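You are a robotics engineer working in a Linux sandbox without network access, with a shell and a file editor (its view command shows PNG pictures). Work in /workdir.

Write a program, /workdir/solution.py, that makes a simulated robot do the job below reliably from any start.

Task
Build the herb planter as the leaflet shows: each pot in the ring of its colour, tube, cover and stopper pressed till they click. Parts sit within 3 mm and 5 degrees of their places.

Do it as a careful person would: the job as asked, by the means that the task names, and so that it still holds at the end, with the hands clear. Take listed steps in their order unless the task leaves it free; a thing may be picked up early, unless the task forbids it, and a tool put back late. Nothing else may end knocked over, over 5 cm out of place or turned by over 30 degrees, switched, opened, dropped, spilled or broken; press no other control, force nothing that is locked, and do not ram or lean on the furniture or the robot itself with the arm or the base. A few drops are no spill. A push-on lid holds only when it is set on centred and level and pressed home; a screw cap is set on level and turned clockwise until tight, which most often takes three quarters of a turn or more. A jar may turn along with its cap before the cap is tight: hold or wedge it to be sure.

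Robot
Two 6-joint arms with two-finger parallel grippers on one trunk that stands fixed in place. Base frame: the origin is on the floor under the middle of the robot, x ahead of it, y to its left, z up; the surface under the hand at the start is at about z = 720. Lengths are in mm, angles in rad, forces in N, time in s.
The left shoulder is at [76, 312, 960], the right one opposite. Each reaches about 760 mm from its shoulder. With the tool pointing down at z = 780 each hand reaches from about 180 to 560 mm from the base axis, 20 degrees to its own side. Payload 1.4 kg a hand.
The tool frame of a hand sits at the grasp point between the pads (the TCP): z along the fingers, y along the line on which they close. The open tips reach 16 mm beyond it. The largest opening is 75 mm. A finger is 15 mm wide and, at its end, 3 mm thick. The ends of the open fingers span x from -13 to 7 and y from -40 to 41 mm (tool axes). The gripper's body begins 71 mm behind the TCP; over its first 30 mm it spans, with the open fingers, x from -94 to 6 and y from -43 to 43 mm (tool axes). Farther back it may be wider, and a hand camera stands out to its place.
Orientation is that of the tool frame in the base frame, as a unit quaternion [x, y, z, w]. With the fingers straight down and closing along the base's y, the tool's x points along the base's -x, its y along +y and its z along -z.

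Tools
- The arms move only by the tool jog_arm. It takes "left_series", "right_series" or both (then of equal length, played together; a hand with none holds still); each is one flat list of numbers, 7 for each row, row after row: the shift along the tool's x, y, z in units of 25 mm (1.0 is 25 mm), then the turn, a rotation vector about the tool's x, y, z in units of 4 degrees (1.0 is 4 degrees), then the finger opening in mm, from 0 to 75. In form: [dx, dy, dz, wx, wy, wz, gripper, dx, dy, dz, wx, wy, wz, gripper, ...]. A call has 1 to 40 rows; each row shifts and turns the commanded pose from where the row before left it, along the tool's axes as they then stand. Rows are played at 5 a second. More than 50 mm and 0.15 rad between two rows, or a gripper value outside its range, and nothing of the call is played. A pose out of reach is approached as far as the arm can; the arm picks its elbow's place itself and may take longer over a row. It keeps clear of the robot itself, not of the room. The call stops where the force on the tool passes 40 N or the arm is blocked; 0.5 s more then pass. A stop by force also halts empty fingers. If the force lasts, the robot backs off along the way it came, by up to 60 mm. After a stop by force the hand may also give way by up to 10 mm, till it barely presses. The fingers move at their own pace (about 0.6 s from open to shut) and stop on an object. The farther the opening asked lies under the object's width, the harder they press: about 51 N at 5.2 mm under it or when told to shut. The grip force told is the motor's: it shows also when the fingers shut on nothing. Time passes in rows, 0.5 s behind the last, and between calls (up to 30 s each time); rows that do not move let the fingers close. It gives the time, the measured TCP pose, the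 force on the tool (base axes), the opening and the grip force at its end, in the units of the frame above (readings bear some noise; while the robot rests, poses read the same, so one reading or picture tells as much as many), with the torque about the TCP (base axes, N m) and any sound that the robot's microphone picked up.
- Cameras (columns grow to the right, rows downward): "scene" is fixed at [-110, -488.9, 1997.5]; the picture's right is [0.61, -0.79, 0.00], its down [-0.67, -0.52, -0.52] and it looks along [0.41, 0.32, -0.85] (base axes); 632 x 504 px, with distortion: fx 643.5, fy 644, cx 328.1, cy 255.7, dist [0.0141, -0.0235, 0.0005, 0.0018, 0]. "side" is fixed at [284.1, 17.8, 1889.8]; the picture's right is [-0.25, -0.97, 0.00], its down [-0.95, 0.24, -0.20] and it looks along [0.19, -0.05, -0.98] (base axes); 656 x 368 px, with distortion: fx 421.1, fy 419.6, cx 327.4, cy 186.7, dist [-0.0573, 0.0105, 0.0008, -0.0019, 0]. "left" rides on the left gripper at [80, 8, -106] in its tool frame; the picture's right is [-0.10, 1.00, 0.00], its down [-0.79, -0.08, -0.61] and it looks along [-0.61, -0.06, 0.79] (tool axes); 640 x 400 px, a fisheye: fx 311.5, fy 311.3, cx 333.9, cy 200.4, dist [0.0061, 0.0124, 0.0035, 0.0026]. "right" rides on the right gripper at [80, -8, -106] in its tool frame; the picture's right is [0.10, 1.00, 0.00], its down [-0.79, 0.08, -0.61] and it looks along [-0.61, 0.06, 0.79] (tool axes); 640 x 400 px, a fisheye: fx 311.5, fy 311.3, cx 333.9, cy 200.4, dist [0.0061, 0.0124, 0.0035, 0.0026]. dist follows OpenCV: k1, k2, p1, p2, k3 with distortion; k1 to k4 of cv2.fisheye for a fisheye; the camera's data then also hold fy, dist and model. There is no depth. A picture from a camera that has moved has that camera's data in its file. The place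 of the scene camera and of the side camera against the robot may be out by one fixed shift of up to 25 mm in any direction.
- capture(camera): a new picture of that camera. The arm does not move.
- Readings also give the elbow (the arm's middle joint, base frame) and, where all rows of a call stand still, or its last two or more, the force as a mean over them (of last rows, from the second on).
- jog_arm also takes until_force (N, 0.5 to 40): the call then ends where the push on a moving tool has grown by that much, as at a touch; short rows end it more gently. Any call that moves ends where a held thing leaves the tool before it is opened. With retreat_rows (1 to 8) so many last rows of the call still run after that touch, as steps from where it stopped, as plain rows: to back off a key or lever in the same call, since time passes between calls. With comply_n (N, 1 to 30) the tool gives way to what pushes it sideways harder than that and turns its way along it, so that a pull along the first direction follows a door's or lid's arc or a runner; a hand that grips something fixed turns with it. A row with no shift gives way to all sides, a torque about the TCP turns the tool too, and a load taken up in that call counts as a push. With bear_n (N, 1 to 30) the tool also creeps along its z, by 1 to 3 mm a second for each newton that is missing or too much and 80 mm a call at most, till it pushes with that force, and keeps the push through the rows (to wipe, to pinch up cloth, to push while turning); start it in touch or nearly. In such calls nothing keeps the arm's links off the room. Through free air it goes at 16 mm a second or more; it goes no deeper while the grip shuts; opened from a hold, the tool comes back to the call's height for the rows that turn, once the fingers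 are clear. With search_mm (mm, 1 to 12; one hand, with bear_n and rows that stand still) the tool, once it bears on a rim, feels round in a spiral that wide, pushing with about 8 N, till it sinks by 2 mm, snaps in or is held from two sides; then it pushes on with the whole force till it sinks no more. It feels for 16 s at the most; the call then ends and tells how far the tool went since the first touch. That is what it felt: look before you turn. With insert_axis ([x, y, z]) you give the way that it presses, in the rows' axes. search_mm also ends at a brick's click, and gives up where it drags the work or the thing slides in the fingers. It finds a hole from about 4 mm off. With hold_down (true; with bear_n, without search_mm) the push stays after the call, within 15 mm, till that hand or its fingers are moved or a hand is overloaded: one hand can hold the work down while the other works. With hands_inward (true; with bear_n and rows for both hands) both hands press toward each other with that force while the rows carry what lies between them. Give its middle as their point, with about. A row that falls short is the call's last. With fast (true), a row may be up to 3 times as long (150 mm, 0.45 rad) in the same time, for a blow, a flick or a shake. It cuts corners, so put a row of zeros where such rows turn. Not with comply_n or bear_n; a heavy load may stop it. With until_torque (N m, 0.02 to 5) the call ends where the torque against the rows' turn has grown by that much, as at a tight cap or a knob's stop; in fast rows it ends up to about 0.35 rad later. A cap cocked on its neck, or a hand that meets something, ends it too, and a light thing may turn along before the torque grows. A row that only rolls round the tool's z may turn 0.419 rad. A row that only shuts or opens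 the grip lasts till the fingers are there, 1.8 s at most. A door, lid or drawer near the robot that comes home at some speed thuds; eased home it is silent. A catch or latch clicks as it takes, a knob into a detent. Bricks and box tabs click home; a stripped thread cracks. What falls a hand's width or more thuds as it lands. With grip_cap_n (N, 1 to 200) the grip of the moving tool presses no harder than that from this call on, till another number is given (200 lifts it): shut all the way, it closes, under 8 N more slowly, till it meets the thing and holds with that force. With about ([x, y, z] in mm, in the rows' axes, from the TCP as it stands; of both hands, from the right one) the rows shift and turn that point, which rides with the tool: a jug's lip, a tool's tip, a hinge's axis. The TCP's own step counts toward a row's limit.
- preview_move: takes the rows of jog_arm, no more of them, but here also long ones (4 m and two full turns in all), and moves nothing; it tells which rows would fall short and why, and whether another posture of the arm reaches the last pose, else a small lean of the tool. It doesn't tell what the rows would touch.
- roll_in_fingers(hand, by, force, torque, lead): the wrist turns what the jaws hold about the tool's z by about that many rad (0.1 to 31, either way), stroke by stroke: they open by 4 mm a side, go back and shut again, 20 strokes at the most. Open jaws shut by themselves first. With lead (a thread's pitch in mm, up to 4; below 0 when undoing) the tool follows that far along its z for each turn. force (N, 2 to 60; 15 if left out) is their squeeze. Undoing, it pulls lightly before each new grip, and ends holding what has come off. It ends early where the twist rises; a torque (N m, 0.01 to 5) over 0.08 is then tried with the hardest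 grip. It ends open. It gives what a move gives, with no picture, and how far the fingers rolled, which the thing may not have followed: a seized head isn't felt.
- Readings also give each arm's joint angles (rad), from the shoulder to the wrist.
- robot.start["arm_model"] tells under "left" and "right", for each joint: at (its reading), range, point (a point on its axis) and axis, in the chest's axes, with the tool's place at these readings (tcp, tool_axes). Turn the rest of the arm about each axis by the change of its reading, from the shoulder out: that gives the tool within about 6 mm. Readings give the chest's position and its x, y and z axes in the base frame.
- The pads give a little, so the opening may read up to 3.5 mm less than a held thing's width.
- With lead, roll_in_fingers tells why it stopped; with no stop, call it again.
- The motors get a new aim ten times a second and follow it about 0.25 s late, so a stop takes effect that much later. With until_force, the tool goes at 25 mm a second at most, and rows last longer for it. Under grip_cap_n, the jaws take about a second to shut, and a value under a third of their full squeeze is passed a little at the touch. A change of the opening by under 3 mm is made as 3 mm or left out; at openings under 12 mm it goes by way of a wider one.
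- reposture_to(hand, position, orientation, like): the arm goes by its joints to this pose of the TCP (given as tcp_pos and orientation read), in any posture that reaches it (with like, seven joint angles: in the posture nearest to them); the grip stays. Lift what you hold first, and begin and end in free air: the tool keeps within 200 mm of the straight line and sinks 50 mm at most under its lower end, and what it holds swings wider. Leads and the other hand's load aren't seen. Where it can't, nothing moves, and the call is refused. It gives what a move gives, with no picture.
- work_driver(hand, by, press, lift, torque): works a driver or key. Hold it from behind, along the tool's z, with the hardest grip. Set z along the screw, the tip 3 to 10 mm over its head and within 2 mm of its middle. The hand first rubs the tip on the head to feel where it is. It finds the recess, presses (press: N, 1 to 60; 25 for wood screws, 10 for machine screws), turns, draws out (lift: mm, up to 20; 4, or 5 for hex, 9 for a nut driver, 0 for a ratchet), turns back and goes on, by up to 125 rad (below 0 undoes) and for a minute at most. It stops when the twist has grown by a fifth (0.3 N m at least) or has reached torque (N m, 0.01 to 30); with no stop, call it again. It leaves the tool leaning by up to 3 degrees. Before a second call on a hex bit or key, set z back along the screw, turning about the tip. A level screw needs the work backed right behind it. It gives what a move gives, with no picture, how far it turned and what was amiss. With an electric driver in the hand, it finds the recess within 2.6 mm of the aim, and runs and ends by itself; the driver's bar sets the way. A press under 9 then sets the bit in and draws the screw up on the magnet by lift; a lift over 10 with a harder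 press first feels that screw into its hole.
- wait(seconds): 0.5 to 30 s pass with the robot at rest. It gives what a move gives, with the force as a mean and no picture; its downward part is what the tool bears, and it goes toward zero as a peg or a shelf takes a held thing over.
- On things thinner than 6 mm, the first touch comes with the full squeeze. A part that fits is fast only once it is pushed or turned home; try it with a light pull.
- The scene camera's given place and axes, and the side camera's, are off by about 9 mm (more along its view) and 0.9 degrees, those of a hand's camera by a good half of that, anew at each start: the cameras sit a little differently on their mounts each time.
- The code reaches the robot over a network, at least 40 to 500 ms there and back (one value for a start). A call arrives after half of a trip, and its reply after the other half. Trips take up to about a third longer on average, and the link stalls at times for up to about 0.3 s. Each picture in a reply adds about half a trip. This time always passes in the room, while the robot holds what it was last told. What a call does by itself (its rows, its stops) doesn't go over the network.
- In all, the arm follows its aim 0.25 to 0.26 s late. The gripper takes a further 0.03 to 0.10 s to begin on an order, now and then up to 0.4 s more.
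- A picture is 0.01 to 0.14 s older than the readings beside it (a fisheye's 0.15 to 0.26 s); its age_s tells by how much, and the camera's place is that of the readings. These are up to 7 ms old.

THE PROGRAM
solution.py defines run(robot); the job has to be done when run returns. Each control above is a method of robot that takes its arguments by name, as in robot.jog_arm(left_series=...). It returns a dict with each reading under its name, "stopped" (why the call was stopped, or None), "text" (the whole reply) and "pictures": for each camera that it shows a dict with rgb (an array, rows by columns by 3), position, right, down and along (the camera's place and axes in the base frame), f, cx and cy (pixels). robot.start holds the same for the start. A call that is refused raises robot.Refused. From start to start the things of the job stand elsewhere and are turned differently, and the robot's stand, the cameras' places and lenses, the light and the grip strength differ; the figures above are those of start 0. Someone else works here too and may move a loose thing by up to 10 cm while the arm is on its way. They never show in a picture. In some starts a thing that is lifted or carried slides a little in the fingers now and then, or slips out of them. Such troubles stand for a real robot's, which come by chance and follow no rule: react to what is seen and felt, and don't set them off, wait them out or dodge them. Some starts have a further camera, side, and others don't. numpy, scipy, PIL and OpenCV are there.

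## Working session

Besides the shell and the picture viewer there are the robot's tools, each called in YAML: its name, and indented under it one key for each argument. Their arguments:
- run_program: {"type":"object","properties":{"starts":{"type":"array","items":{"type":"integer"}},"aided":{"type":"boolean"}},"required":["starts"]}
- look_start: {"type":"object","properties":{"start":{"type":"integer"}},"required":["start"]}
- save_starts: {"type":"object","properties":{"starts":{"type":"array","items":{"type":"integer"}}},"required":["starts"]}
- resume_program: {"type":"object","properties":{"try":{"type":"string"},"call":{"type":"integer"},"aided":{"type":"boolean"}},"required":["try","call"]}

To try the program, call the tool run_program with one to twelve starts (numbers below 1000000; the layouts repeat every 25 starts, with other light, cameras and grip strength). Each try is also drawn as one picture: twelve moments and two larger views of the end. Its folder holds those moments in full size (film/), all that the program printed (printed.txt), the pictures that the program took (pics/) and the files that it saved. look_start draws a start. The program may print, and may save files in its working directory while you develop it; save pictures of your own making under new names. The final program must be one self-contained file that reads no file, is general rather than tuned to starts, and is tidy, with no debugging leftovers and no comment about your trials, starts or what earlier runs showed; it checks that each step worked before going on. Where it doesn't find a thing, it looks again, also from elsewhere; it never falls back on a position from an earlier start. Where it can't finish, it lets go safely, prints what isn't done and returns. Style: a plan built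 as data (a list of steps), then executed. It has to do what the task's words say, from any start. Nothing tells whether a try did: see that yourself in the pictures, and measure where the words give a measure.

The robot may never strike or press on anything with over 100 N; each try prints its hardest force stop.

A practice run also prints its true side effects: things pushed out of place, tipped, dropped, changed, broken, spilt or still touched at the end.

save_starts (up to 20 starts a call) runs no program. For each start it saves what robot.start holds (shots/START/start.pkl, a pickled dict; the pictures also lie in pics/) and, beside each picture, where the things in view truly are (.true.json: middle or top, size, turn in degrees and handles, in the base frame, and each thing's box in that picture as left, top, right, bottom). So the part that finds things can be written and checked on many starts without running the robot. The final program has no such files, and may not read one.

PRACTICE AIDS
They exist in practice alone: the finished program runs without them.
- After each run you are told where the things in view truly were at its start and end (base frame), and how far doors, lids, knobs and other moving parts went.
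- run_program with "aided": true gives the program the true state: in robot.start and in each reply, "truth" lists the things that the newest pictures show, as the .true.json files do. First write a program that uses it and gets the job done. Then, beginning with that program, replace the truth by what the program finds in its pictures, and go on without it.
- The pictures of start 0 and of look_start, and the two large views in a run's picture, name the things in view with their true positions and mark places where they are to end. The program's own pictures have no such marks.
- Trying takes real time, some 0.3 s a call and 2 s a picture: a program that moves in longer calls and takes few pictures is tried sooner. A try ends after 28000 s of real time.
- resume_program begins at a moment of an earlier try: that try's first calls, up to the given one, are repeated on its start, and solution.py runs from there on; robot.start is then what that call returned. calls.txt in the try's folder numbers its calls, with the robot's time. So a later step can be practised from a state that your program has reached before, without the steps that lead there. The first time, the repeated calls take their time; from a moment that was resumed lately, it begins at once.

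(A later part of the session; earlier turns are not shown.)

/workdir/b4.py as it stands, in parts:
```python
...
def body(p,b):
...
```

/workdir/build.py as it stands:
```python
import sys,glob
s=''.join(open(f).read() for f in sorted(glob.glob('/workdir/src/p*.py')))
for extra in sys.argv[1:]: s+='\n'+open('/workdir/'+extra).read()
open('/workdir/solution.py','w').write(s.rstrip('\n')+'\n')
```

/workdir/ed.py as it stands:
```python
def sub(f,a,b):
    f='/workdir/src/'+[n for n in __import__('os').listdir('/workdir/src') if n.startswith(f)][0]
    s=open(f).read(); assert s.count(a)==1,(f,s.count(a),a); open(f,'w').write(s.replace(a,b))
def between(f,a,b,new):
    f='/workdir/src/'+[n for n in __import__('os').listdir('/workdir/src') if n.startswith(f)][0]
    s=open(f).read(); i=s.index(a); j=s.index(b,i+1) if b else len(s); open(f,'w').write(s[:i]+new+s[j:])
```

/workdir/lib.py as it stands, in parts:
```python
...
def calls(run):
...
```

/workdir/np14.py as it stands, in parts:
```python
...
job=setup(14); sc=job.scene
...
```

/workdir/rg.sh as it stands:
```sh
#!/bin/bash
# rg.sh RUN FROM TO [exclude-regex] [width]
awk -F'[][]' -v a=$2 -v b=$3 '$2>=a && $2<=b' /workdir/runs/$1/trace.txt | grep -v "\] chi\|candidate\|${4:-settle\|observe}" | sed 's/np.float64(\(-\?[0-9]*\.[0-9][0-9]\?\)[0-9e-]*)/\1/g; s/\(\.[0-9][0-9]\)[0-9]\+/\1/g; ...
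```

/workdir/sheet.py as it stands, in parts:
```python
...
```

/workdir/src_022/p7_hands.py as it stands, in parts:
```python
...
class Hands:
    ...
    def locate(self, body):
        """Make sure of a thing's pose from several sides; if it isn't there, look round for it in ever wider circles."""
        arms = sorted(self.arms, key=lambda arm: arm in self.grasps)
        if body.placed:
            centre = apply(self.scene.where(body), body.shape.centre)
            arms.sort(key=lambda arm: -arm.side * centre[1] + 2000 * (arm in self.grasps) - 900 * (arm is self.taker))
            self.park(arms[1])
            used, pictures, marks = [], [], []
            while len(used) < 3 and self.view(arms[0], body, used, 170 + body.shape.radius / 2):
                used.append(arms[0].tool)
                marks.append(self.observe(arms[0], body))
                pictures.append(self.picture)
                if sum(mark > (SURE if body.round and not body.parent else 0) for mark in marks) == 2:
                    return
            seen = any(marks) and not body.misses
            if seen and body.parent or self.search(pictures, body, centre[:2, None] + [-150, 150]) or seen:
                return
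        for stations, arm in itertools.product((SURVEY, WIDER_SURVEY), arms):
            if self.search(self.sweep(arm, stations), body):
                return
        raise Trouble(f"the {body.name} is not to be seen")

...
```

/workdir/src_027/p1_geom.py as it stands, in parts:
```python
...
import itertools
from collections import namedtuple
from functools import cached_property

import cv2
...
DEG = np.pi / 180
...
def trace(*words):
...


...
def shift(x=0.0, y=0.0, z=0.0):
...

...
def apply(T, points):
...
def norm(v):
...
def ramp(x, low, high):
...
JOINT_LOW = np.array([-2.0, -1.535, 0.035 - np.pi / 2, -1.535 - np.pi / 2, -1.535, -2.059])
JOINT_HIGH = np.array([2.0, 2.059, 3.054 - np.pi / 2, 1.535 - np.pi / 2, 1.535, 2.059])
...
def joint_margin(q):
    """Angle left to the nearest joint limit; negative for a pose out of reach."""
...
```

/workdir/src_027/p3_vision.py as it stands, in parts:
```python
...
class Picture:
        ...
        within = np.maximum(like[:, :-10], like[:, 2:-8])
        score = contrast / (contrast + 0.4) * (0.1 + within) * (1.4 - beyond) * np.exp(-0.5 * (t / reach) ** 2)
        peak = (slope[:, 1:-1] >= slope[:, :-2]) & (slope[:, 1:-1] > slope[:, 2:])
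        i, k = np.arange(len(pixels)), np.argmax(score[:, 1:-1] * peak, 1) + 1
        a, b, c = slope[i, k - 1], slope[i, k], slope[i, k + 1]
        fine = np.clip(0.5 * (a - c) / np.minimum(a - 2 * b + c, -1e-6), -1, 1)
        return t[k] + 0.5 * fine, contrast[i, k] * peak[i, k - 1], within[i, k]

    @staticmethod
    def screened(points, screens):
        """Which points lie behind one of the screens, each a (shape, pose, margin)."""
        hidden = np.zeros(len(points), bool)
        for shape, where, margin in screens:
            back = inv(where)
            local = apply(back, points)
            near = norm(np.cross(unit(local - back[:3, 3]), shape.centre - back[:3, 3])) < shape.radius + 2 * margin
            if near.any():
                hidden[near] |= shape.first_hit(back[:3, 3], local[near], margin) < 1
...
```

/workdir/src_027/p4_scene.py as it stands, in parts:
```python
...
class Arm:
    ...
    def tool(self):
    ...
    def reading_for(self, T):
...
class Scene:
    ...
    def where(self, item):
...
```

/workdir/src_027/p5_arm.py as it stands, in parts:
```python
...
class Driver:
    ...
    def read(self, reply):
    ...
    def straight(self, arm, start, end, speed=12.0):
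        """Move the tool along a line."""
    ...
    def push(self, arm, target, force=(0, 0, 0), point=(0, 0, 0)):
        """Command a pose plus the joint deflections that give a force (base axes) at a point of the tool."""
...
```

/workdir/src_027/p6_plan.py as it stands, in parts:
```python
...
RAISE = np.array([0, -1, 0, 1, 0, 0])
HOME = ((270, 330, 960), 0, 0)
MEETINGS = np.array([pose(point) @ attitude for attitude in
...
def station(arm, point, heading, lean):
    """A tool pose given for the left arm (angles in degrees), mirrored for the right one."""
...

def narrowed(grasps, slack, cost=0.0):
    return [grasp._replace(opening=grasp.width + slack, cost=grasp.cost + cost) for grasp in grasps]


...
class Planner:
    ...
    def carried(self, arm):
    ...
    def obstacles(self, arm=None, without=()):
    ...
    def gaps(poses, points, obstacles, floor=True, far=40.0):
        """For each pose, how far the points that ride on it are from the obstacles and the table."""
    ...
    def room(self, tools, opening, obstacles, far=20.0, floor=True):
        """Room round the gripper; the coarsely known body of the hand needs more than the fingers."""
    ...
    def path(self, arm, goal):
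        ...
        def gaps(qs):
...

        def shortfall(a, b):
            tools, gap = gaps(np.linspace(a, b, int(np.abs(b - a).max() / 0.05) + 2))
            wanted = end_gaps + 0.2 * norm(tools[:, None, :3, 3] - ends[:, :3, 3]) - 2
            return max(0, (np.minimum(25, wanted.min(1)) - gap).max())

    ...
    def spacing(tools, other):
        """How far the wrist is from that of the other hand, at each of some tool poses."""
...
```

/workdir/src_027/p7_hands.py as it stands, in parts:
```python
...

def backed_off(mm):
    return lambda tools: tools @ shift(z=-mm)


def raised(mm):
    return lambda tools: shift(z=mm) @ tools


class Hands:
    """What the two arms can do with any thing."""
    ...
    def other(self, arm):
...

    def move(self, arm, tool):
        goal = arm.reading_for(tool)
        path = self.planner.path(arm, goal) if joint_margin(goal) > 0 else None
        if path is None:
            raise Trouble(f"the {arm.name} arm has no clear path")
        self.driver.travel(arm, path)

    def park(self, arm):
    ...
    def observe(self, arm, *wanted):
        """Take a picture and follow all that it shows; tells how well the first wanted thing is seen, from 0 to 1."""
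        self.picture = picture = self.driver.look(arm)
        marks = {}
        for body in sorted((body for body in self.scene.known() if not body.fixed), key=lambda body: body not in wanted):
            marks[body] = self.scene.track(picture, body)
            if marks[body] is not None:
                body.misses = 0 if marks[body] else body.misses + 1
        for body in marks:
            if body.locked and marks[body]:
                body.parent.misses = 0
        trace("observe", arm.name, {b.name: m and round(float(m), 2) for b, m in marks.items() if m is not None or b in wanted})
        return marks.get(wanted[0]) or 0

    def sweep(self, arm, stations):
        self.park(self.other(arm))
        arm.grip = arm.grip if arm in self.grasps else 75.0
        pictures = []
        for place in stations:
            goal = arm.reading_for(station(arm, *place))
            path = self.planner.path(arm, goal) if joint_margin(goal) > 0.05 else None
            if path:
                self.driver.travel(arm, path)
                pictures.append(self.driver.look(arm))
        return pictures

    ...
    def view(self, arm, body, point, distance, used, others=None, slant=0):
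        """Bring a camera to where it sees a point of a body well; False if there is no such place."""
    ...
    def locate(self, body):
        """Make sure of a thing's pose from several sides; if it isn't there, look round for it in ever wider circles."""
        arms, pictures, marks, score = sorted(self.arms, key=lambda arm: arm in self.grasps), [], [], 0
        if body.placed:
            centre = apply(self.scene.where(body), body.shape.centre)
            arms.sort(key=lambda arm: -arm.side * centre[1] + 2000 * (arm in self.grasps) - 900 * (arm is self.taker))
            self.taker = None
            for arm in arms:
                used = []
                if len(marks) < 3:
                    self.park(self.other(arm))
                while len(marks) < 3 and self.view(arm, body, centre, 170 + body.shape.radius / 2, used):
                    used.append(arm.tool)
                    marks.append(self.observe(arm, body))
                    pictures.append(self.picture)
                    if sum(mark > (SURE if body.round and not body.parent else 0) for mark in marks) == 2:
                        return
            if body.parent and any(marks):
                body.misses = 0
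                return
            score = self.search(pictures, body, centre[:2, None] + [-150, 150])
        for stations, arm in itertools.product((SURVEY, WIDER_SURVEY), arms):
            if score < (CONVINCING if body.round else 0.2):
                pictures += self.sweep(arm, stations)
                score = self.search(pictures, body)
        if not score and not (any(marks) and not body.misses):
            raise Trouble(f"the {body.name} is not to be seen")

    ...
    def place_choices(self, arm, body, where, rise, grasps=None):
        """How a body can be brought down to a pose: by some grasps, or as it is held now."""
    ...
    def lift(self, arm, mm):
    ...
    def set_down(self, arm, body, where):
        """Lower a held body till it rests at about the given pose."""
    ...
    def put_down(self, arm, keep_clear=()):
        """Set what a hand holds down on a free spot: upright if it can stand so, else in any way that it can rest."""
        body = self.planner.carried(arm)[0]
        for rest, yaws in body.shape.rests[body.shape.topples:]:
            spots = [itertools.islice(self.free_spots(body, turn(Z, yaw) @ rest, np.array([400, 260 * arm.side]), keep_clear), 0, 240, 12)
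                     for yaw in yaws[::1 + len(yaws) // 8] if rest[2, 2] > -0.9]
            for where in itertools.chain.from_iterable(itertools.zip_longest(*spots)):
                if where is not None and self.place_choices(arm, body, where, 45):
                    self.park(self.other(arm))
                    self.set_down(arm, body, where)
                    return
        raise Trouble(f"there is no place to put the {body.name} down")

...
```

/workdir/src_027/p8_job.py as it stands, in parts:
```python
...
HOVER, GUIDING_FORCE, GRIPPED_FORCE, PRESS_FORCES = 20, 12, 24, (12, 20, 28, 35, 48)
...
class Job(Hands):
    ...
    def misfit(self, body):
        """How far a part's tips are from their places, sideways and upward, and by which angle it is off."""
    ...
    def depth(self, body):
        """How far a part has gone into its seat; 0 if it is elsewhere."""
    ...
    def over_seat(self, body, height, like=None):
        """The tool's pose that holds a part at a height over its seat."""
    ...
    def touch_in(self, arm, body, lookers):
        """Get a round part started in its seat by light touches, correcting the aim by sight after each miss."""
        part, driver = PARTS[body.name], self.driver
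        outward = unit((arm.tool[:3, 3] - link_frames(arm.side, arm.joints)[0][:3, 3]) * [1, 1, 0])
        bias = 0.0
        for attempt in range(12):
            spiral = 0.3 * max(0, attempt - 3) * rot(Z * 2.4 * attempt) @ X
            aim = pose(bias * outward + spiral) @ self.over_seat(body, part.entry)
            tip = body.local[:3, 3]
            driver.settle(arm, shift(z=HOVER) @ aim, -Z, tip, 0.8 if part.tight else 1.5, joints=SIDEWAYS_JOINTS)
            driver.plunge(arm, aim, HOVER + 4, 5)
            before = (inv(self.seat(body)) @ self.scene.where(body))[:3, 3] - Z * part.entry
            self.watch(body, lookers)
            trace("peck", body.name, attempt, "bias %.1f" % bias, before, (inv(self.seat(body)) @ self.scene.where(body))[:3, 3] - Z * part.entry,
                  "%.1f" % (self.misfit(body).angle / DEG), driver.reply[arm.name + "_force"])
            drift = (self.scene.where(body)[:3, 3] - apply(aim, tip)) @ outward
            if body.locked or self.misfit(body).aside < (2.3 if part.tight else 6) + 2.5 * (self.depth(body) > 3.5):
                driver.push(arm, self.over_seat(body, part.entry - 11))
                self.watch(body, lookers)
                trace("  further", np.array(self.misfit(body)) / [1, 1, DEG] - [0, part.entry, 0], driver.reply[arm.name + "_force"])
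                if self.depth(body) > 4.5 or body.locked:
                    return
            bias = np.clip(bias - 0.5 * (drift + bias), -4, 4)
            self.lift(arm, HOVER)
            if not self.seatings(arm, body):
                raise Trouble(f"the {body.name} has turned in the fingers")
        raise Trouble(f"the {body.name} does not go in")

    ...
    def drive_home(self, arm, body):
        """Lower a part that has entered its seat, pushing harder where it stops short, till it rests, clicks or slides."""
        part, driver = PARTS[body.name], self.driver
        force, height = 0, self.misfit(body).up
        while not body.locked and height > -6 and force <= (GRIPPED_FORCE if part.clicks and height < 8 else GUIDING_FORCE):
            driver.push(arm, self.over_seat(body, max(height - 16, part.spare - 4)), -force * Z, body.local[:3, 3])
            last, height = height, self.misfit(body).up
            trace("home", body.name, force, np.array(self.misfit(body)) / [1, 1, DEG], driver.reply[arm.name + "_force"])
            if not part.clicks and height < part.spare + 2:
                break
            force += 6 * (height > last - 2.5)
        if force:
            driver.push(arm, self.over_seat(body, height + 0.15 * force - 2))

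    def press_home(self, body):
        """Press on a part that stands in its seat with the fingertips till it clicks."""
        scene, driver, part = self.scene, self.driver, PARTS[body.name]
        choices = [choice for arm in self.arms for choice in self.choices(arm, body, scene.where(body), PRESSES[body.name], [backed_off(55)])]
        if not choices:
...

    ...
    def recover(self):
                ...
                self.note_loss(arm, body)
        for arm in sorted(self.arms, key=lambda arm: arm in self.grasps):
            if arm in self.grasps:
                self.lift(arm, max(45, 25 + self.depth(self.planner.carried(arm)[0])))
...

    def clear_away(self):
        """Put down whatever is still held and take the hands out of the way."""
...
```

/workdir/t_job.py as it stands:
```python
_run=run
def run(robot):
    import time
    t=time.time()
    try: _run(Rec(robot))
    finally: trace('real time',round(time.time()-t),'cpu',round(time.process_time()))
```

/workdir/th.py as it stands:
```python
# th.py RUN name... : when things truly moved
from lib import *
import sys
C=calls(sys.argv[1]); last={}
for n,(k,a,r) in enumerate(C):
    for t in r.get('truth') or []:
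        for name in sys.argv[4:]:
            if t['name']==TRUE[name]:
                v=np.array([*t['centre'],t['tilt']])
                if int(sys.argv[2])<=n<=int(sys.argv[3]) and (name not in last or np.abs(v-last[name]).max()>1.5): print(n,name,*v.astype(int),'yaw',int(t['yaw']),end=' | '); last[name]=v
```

```bash
cd /workdir; bash rg.sh 027_start6 414 557 "settle\|in hand" 150 | head -60; python th.py 027_start6 414 560 cover tube deck; python - <<'EOF'
from lib import *
C=calls('027_start6')
for n in range(468,480):
    k,a,r=C[n]
    if 'time_s' in r: print(n,k,{x:len(v)//7 for x,v in a.items() if 'series' in x},r['right_tcp_pos'],r['right_force'],r['right_gripper_width'],r['right_joint angles'],r['left_tcp_pos'])
print(C[475][2]['text'][:600])
EOF
```

```text
[414] observe right {'float': 1.0, 'tube': 0.94, 'orange pot': 0.78, 'yellow pot': 0.98, 'stopper': 0.91}
[414] released float [ 0.3 -0.92 0.25] T:float [419.0, -37.0, 790.0] y-12 t0 T:tube [419.0, -37.0, 780.0] y139 t0
[414] DONE stand the float in the tube
[418] observe right {'cover': 0.96}
[422] observe right {'cover': 0.84}
[422] fetch cover right 0.20 18 [ 0.22 -0.79 0.57 -0.96 -0.27 -0. 0.15 -0.55 -0.82 558.53 -413.6 752.98]
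[426] observe right {'cover': 0.89}
[429] observe right {'cover': 0.88}
[441] descent [-1.43 -1.74 1.52]
[442] observe right {'cover': 0.97}
[442] take miss cover [-1.44 -0.41 1.44] 22 room 5.9
[443] gripped 32.0 56.2
[446] observe right {'cover': 0.95}
[450] observe right {'cover': 0.91, 'tube': 0.91, 'orange pot': 0.86, 'yellow pot': 0.93, 'float': 0.74, 'stopper': 0.91}
[451] lookers 2
[455] observe right {'cover': 0.91, 'tube': 0.93, 'orange pot': 0.77, 'yellow pot': 0.88, 'stopper': 0.92}
[456] observe left {'cover': 0.84, 'tube': 0.95, 'orange pot': 0.88, 'yellow pot': 0.85, 'stopper': 1.0}
[461] observe right {'cover': 0.86, 'tube': 1.0, 'orange pot': 0.72, 'yellow pot': 0.86, 'stopper': 0.88}
[462] observe left {'cover': 0.81, 'tube': None, 'orange pot': 0.87, 'yellow pot': 0.81, 'stopper': 1.0}
[462] peck cover 0 bias 0.0 [ 0.17 2.4 -4.65] [-0.44 0.47 -5.17] 0.6 [0.4, 0.5, 0.7]
[465] observe right {'cover': 0.81, 'tube': None, 'orange pot': 0.79, 'yellow pot': 0.75, 'stopper': 0.83}
[466] observe left {'cover': 0.8, 'tube': None, 'orange pot': 0.89, 'yellow pot': 0.85, 'stopper': 1.0}
[466] further [ 0.8 -9.18 0.47] [-1.0, -1.1, 3.0]
[468] home cover 0 [1.7 1.5 0.64] [-4.3, -2.3, 6.5]
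[470] home cover 6 [ 1.33 -0.81 0.29] [-3.5, -2.6, 11.7]
[472] home cover 12 [ 3.11 -4.21 0.32] [-3.6, -1.2, 15.8]
[474] home cover 12 [ 3.48 -4.56 0.35] [-3.6, -1.2, 17.5]
[475] heard/stopped None stopped in row 8 (right hand): the arm was blocked; the commanded pose is now the measured one
[476] TROUBLE press the cover on the right arm was stopped on its way 
[483] observe right {'cover': 0.94, 'tube': 0.82, 'purple pot': 0.82, 'yellow pot': 0.84}
[484] lookers 2
[488] observe right {'cover': 0.94, 'tube': 0.9, 'purple pot': 0.8, 'yellow pot': 0.91, 'float': 0.81}
[489] observe left {'cover': 0.82, 'tube': 0.91, 'deck': 0.92, 'orange pot': 0.92, 'yellow pot': 0.92, 'stopper': 0.97}
[496] observe right {'cover': 0.91, 'tube': 0.93, 'deck': 0.95, 'purple pot': 0.76, 'yellow pot': 0.77, 'stopper': 0.91}
[497] observe left {'cover': 0.78, 'tube': None, 'deck': 0.88, 'orange pot': 0.9, 'yellow pot': 0.95, 'stopper': 1.0}
[497] peck cover 0 bias 0.0 [ 0.05 2.05 -4.81] [-0.06 -0.07 -5.28] 0.3 [0.6, 0.4, 1.0]
[500] observe right {'cover': 0.84, 'tube': None, 'deck': 0.95, 'purple pot': 0.84, 'yellow pot': 0.73, 'stopper': 0.89}
[501] observe left {'cover': 0.76, 'tube': None, 'orange pot': 0.95, 'yellow pot': 0.92, 'stopper': 1.0}
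[501] further [ 0.42 -8.89 0.04] [-0.1, 0.0, 0.9]
[503] home cover 0 [2.18 1.85 0.77] [-2.2, -1.2, 4.6]
[505] home cover 6 [ 1.73 -0.17 0.59] [-0.5, -1.6, 8.3]
[507] home cover 12 [ 1.15 -3. 0.29] [-0.8, 0.0, 14.9]
[509] home cover 12 [ 1.62 -2.64 0.23] [-1.1, 0.9, 15.7]
[511] home cover 18 [ 4.46 -7.31 0.77] [-1.6, 0.4, 19.7]
[514] observe right {'cover': 0.82, 'tube': None, 'deck': 0.95, 'purple pot': 0.85, 'yellow pot': 0.73, 'stopper': 0.88}
[515] observe left {'cover': 0.75, 'tube': None, 'orange pot': 0.9, 'yellow pot': 0.94, 'stopper': 1.0}
[515] before release cover [1.54 1.93 1. ]
[520] observe right {'cover': 0.84, 'tube': None, 'deck': 0.95, 'yellow pot': 0.79, 'stopper': 1.0}
[521] observe left {'cover': 0.79, 'tube': None, 'deck': 0.85, 'orange pot': 0.9, 'yellow pot': 0.94, 'stopper': 1.0}
[521] released cover [0.56 1.97 0.46] T:cover [419.0, -36.0, 839.0] y171 t0 T:tube [419.0, -36.0, 780.0] y139 t0
[526] observe right {'cover': 0, 'deck': 0.96, 'yellow pot': 0.94, 'stopper': 0.97}
[530] observe right {'cover': 0, 'deck': 0.92, 'orange pot': 0.94, 'purple pot': 0.71, 'yellow pot': 0.92, 'stopper': 1.0}
[534] observe right {'cover': 0.58, 'orange pot': 0.88, 'yellow pot': 0.95, 'stopper': 1.0}
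[538] observe right {'cover': 0.71, 'orange pot': 0.92, 'yellow pot': 0.97, 'stopper': 1.0}
[541] observe right {'cover': 0.69, 'orange pot': 0.91, 'yellow pot': 0.96, 'stopper': 1.0}
[548] descent [1.01 0.65 0.29]
[549] observe right {'cover': 0.76, 'orange pot': 0.89, 'yellow pot': 0.96, 'stopper': 1.0}
[549] take miss cover [0.49 1.91 0.18] 22 room 20.0
[552] press cover 12 [-4.47 -2.25 53.89] [1.1, 0.5, 17.2]
[553] heard/stopped snap None
414 deck 396 -136 803 0 yaw -91 | 414 tube 419 -37 780 0 yaw 139 | 414 cover 571 -427 746 90 yaw -164 | 444 cover 569 -427 789 90 yaw -164 | 447 cover 419 -44 870 2 yaw -162 | 452 cover 417 -40 863 1 yaw -162 | 453 cover 417 -38 863 1 yaw -162 | 457 cover 415 -39 862 1 yaw -162 | 459 cover 418 -36 843 1 yaw -161 | 463 cover 419 -36 839 0 yaw -161 | 478 cover 417 -37 882 0 yaw -160 | 480 cover 413 -46 867 4 yaw 169 | 481 cover 417 -43 870 2 yaw 169 | 485 cover 420 -37 868 1 yaw 169 | 490 cover 419 -39 869 1 yaw 169 | 492 cover 419 -37 869 1 yaw 169 | 494 cover 418 -37 843 1 yaw 169 | 498 cover 418 -36 839 1 yaw 169 | 502 cover 420 -36 839 1 yaw 169 | 551 cover 418 -37 838 3 yaw 171 | 553 cover 419 -36 838 1 yaw 171 | 468 wait {} [403.8, -35.2, 862.4] [-4.3, -2.3, 6.5] 32.0 [0.689, 0.255, 0.0, 2.403, -0.531, 1.696, 0.154] [427.6, 54.4, 971.5]
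469 jog_arm {'right_series': 9} [401.8, -34.4, 860.3] [-2.5, -1.9, 11.5] 32.0 [0.691, 0.258, 0.0, 2.405, -0.527, 1.693, 0.154] [427.7, 54.3, 971.5]
470 wait {} [401.8, -34.4, 860.3] [-3.5, -2.6, 11.7] 32.0 [0.691, 0.258, 0.0, 2.405, -0.529, 1.693, 0.154] [427.7, 54.3, 971.5]
471 jog_arm {'right_series': 8} [399.8, -35.4, 856.8] [-2.7, -0.4, 16.3] 32.0 [0.691, 0.262, 0.0, 2.41, -0.529, 1.688, 0.148] [427.7, 54.2, 971.5]
472 wait {} [399.9, -35.4, 856.8] [-3.6, -1.2, 15.8] 32.0 [0.691, 0.262, 0.0, 2.41, -0.529, 1.688, 0.148] [427.8, 54.1, 971.5]
473 jog_arm {'right_series': 2} [399.9, -35.4, 856.9] [-3.2, -0.7, 16.4] 32.0 [0.689, 0.262, 0.0, 2.412, -0.531, 1.682, 0.145] [427.8, 54.1, 971.5]
474 wait {} [399.9, -35.4, 856.9] [-3.6, -1.2, 17.5] 32.0 [0.689, 0.262, 0.0, 2.412, -0.531, 1.682, 0.145] [427.8, 54.1, 971.5]
475 jog_arm {'right_series': 8} [402.5, -34.9, 861.5] [-1.1, -0.8, 6.5] 32.0 [0.688, 0.255, 0.0, 2.41, -0.538, 1.681, 0.138] [427.9, 54.2, 972.0]
476 reposture_to {} [403.9, -34.9, 863.3] [-3.1, -2.9, 3.5] 32.0 [0.686, 0.253, 0.0, 2.409, -0.539, 1.682, 0.138] [428.0, 54.3, 972.0]
477 wait {} [404.0, -35.0, 863.4] [-3.3, -1.8, 1.4] 32.0 [0.686, 0.251, 0.0, 2.409, -0.539, 1.682, 0.138] [428.0, 54.3, 972.0]
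478 jog_arm {'right_series': 5} [402.1, -37.8, 907.3] [-0.2, -0.8, -2.5] 32.0 [0.682, 0.108, 0.0, 2.351, -0.337, 1.681, 0.136] [428.0, 54.3, 972.0]
479 jog_arm {'left_series': 14} [401.9, -38.1, 907.0] [0.0, 0.1, -2.7] 32.0 [0.682, 0.108, 0.0, 2.351, -0.332, 1.681, 0.136] [283.0, 325.2, 965.0]
time_s: 663.5
left_tcp_pos: [427.9, 54.2, 972.0]
left_orientation: [0.754, 0.612, -0.177, 0.159]
left_force: [0.3, 0.9, 0.2]
left_torque: [0.01, 0.0, 0.02]
left_gripper_width: 52.0
left_grip_force: 0.1
left_joint angles: [0.51, 0.571, 0.0, 1.119, 1.274, 1.122, -1.229]
left_elbow: [202.0, 219.8, 1181.9]
right_tcp_pos: [402.5, -34.9, 861.5]
right_orientation: [-0.211, 0.848, 0.151, 0.463]
right_force: [-1.1, -0.8, 6.5]
right_torque: [-0.05, 0.1, -0.02]
right_gripper_width: 32.0
right_grip_force: 56.2
right_joint angles: [0.688, 0.255, 0.0, 2.41, -0.538, 1.681, 0.138]
right_elbow: [127.0, -244.9,
```

```bash
cd /workdir; export OMP_NUM_THREADS=1; python tv.py cover "520<=n<=550" 027_start6
```

```text
8
```

View /workdir/v/a.jpg

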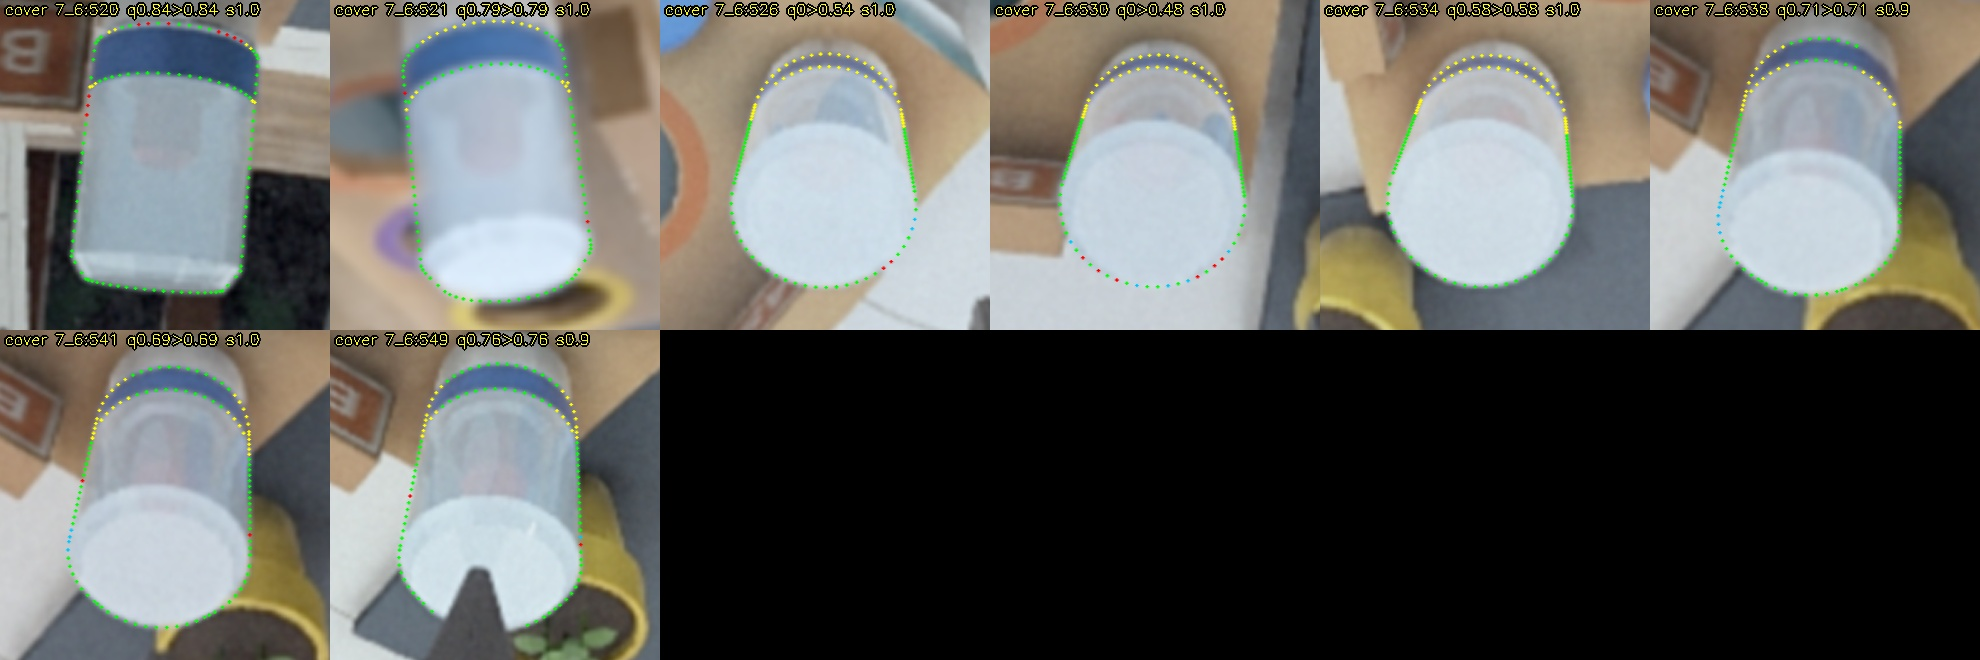

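```bash
cd /workdir; bash rg.sh 027_start4 765 870 "settle\|in hand" 190 | head -60; python th.py 027_start4 760 895 deck planter
```

```text
[765] home yellow pot 0 [0.65 2.71 0.06] [-0.1, 0.5, 5.2]
[766] observe left {'deck': None, 'yellow pot': 0.73, 'orange pot': 0.99, 'purple pot': 0.97}
[766] before release yellow pot [1.98 1.14 1.89]
[771] observe left {'deck': None, 'yellow pot': 0.72, 'purple pot': 0.95}
[771] released yellow pot [0.79 0.4 1.09] T:yellow pot [381.0, -123.0, 798.0] y108 t0 T:deck [397.0, -37.0, 803.0] y-90 t0
[771] DONE set the yellow pot in its ring
[776] observe right {'deck': None, 'orange pot': 0.91, 'purple pot': 0.91, 'yellow pot': 1.0, 'cover': 0.66, 'stopper': 1.0}
[780] observe right {'deck': 0.92, 'orange pot': 0.81, 'purple pot': 0.97, 'yellow pot': 0.92, 'cover': 0.68, 'stopper': 1.0}
[784] observe right {'deck': None, 'orange pot': 0.87, 'purple pot': 0.89, 'yellow pot': 0.89, 'cover': 0}
[784] search deck 0 0
[804] search deck 0 0
[825] search deck 0 0
[846] search deck 0 0
[867] search deck 0 0
[867] deck check [-0.37 -0.63 -0.6 -0.86] 0
[867] DONE check that the deck still lies flat
760 planter 396 -36 755 0 yaw -90 | 760 deck 397 -37 803 0 yaw -90 | 
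```

```bash
cd /workdir; bash rg.sh 027_start4 386 520 "settle\|observe" 170 | head -50; python th.py 027_start4 386 520 cover
```

```text
[386] released float [ 0.56 -0.97 0.08] T:float [420.0, 62.0, 790.0] y-29 t0 T:tube [420.0, 63.0, 780.0] y-44 t0
[386] DONE stand the float in the tube
[398] search cover 0 0
[418] search cover 0.38 [ 1. -0. -0.03 507.82 75.16 736.49]
[439] search cover 0.95 [ 1. -0.01 -0.01 509.03 78.38 735.26]
[439] fetch cover left -1.11 22 [ -0.72 0.66 -0.24 0.63 0.75 0.2 0.31 -0.01 -0.95 517.81 79.33 747.55]
[457] descent [0.55 0.62 1.3 ]
[458] take miss cover [-0.13 1.11 1.27] 22 room 3.7
[459] gripped 31.9 56.3
[462] in hand cover 0 [ 0.49 -0.31 0.38 -0. 0. -0. ]
[466] in hand cover 0 [ 0.49 -0.31 0.38 -0. 0. -0. ]
[470] in hand cover 0 [ 0.49 -0.3 0.37 -0. 0. -0. ]
[488] option left 1.98 [ 0.98 0. 0.21 -9.96 0. 10.35] 2.75
[488] option left 1.88 [ 0.98 0. 0.21 -9.96 0. 18.35] 1.74
[488] option left 1.74 [ 0.81 0. 0.59 -7.61 0. 6.61] 3.72
[488] option left 1.74 [ 1. 0. -0. -10.5 0. 20.5] 1.13
[488] option left 1.72 [ 1. 0. -0. -10.5 0. 12.5] 2.2
[488] option left 1.64 [ 0.81 0. 0.59 -7.61 0. 14.61] 3.72
[488] fetch cover left 0.45 18 [ -0.7 0.43 -0.57 0.52 0.85 -0. 0.48 -0.29 -0.82 390.71 264.25 754.32]
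[501] take miss cover [ 0.68 -0.68 -1.87] 0 room 8.8
[502] gripped 31.9 56.0
[505] in hand cover 0.91 [-0.62 0.14 -1.23 0.01 -0.02 -0. ]
[505] meeting 3.73 [ -0.5 0.22 -0.84 0.87 0.13 -0.48 0. -0.97 -0.26 350. -20. 910. ] [ -0.94 0.1 0.32 0.3 0.66 0.69 -0.14 0.74 -0.66 358.15 -50.69 926.18]
[509] in hand cover 0.66 [-0.66 0.13 -1.11 0.01 -0.01 -0. ]
386 cover 543 83 737 90 yaw 89 | 459 cover 551 73 737 90 yaw 57 | 460 cover 548 74 776 91 yaw 56 | 463 cover 298 333 944 104 yaw 92 | 467 cover 400 263 790 85 yaw 62 | 468 cover 411 260 792 82 yaw 62 | 471 cover 412 259 760 82 yaw 61 | 472 cover 412 259 749 82 yaw 61 | 475 cover 414 259 747 90 yaw 59 | 503 cover 413 259 796 89 yaw 58 | 506 cover 362 -29 906 59 yaw 18 | 507 cover 365 -31 909 58 yaw 18 | 
```

```bash
cd /workdir; export OMP_NUM_THREADS=1; python - <<'EOF'
from ed import *
sub('p1','from collections import namedtuple\n','from collections import namedtuple\nfrom contextlib import suppress\n')
sub('p6','HOME = ((270, 330, 960), 0, 0)','HOME = ((260, 420, 960), 20, 0)')
between('p6','        def shortfall(a, b):','    @staticmethod\n    def spacing','''        def shortfall(stations):
            if len(stations) < 2:
                return 0
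            tools, gap = gaps(np.vstack([np.linspace(a, b, int(np.abs(b - a).max() / 0.05) + 2) for a, b in zip(stations, stations[1:])]))
            wanted = end_gaps + 0.2 * norm(tools[:, None, :3, 3] - ends[:, :3, 3]) - 2
            return max(0, (np.minimum(25, wanted.min(1)) - gap).max())

        def detours(q, tool):
            ways = [[np.clip(q + RAISE * angle, JOINT_LOW + 0.1, JOINT_HIGH - 0.1)] for angle in (0.12, 0.25, 0.42)]
            ways += [[arm.reading_for(away(mm)(tool)) for mm in steps] for away in (backed_off, raised) for steps in ((70,), (50, 100, 150))]
            return [([q], 0)] + [([q, *way], shortfall([q, *way])) for way in ways if joint_margin(np.array(way)).min() > 0.05]

        if shortfall([arm.joints, goal]) == 0:
            return [goal]
        best, home = (14, None), arm.reading_for(station(arm, *HOME))
        pairs = sorted(itertools.product(detours(arm.joints, ends[0]), detours(goal, ends[1])),
                       key=lambda pair: norm(pair[0][0][-1] - arm.joints) + norm(pair[1][0][-1] - goal))
        for via, ((up, first), (down, last)) in itertools.product(([], [home]), pairs):
            if max(first, last) < best[0] - 1:
                worst = max(first, last, shortfall([up[-1], *via, down[-1]]))
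                if worst < best[0] - 1:
                    best = (worst, up[1:] + via + down[::-1])
        return best[1]

''')
# move the two helpers in front of the planner
sub('p7','''def backed_off(mm):
    return lambda tools: tools @ shift(z=-mm)


def raised(mm):
    return lambda tools: shift(z=mm) @ tools


''','')
sub('p6','def narrowed(grasps','''def backed_off(mm):
    return lambda tools: tools @ shift(z=-mm)


def raised(mm):
    return lambda tools: shift(z=mm) @ tools


def narrowed(grasps''')
# children vouch for their parents
sub('p7','''                body.parent.misses = 0
''','''                body.parent.misses, marks[body.parent] = 0, marks.get(body.parent) or marks[body]
''')
sub('p7','''        for body in marks:
            if body.locked''','''        for body in list(marks):
            if body.locked''')
sub('p7',"self.view(arm, body, centre, 170 + body.shape.radius / 2, used):","self.view(arm, body, centre, 170 + body.shape.radius / 2, used, slant=slant):")
sub('p7',"""            centre = apply(self.scene.where(body), body.shape.centre)
            arms.sort""","""            centre, slant = apply(self.scene.where(body), body.shape.centre), 15 * (body.round and not body.rolls)
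            arms.sort""")
# put_down tries other spots where there is no path
sub('p7','''    def move(self, arm, tool):
        goal = arm.reading_for(tool)
        path = self.planner.path(arm, goal) if joint_margin(goal) > 0 else None
        if path is None:''','''    def path(self, arm, tool):
        goal = arm.reading_for(tool)
        return self.planner.path(arm, goal) if joint_margin(goal) > 0.02 else None

    def move(self, arm, tool):
        path = self.path(arm, tool)
        if path is None:''')
sub('p7','''            goal = arm.reading_for(station(arm, *place))
            path = self.planner.path(arm, goal) if joint_margin(goal) > 0.05 else None
''','''            path = self.path(arm, station(arm, *place))
''')
sub('p7','''        body = self.planner.carried(arm)[0]
        for rest, yaws''','''        body = self.planner.carried(arm)[0]
        self.park(self.other(arm))
        for rest, yaws''')
sub('p7','''                if where is not None and self.place_choices(arm, body, where, 45):
                    self.park(self.other(arm))
                    self.set_down(arm, body, where)
''','''                planned = where is not None and self.place_choices(arm, body, where, 45)
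                if planned and self.path(arm, shift(z=45) @ planned[0].tool):
                    self.set_down(arm, body, where)
''')
sub('p8','''self.misfit(body).aside < (2.3 if part.tight else 6) + 2.5 * (self.depth(body) > 3.5):''','''self.misfit(body).aside < (2.3 if part.tight else 6) + 2.5 * ramp(self.depth(body), 1, 2.5):''')
between('p8','        while not body.locked and height > -6 and force','    def press_home','''        with suppress(Trouble):
            while not body.locked and height > -6 and force <= (GRIPPED_FORCE if part.clicks and height < 8 else GUIDING_FORCE):
                driver.push(arm, self.over_seat(body, max(height - 16, part.spare - 4)), -force * Z, body.local[:3, 3])
                last, height = height, self.misfit(body).up
                trace("home", body.name, force, np.array(self.misfit(body)) / [1, 1, DEG], driver.reply[arm.name + "_force"])
                if not part.clicks and height < part.spare + 2:
                    break
                force += 6 * (height > last - 2.5)
            if force:
                driver.push(arm, self.over_seat(body, height + 0.15 * force - 2))

''')
between('p8','        for arm in sorted(self.arms, key=lambda arm: arm in self.grasps):\n            if arm in self.grasps:','    def clear_away','''        arms = sorted(self.arms, key=lambda arm: arm in self.grasps)
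        for arm in arms:
            with suppress(Trouble):
                if arm in self.grasps:
                    self.lift(arm, max(45, 25 + self.depth(self.planner.carried(arm)[0])))
                elif self.planner.room(arm.tool[None], arm.opening, self.planner.obstacles(arm, [self.other(arm)]), 30.0)[0] < 25:
                    driver.straight(arm, arm.tool, arm.tool @ shift(z=-45))
        for arm in arms:
            with suppress(Trouble):
                if self.planner.spacing(arm.tool[None], self.other(arm).tool)[0] < 220:
                    self.park(arm)

''')
EOF
python - <<'EOF'
s=open('/workdir/np14.py').read().split("arm=job.arms[0]\nfor k")[0]
import time;t=time.time();exec(s);print(time.time()-t)
EOF
```

```text
109 20.843084459501 [265.0, -397.0, 797.0] 94.0 [ 281.11 -414.68  797.4 ] [-23.2   22.12  34.1  -51.9    0.68  27.39]
goal [ 351.07 -325.48  795.  ] [ -9.63  25.88  27.9  -53.79   0.   -32.37] path 2
110 20.843084459501 [267.0, -398.0, 840.0] 94.0 [ 283.3  -414.98  841.24] [-23.09  15.58  30.61 -42.79   0.68  27.27]
goal [ 351.07 -325.48  795.  ] [ -9.63  25.88  27.9  -53.79   0.   -32.37] path 1
112 20.843084459501 [269.0, -399.0, 883.0] 94.0 [ 285.48 -415.87  885.41] [-23.09  10.89  25.11 -33.28   0.68  27.22]
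goal [ 351.07 -325.48  795.  ] [ -9.63  25.88  27.9  -53.79   0.   -32.37] path 1
114 20.843084459501 [269.0, -399.0, 927.0] 94.0 [ 286.38 -415.26  929.63] [-22.98   7.51  18.4  -23.88   0.79  27.1 ]
goal [ 351.07 -325.48  795.  ] [ -9.63  25.88  27.9  -53.79   0.   -32.37] path 1
116 20.843084459501 [271.0, -400.0, 972.0] 94.0 [ 288.3  -415.71  974.46] [-22.92   6.42   9.29 -14.03   0.79  26.99]
goal [ 351.07 -325.48  795.  ] [ -9.63  25.88  27.9  -53.79   0.   -32.37] path 1
153 11.781817064752925 [319.0, -336.0, 801.0] -1.0 [ 304.73 -355.    801.03] [ -3.72   8.82  49.97 -60.49   1.71  92.48]
goal [385.76 -18.2  840.  ] [ 37.24  48.62 -22.44 -26.17   0.   -38.24] path 2Traceback (most recent call last):
  File "<stdin>", line 2, in <module>
TypeError: unsupported operand type(s) for -: 'float' and 'dict'
```

```bash
cd /workdir; python build.py rec.py t_job.py && python -c "import solution" && python -m pyflakes solution.py 2>/dev/null | head
```

```text
(no output)
```

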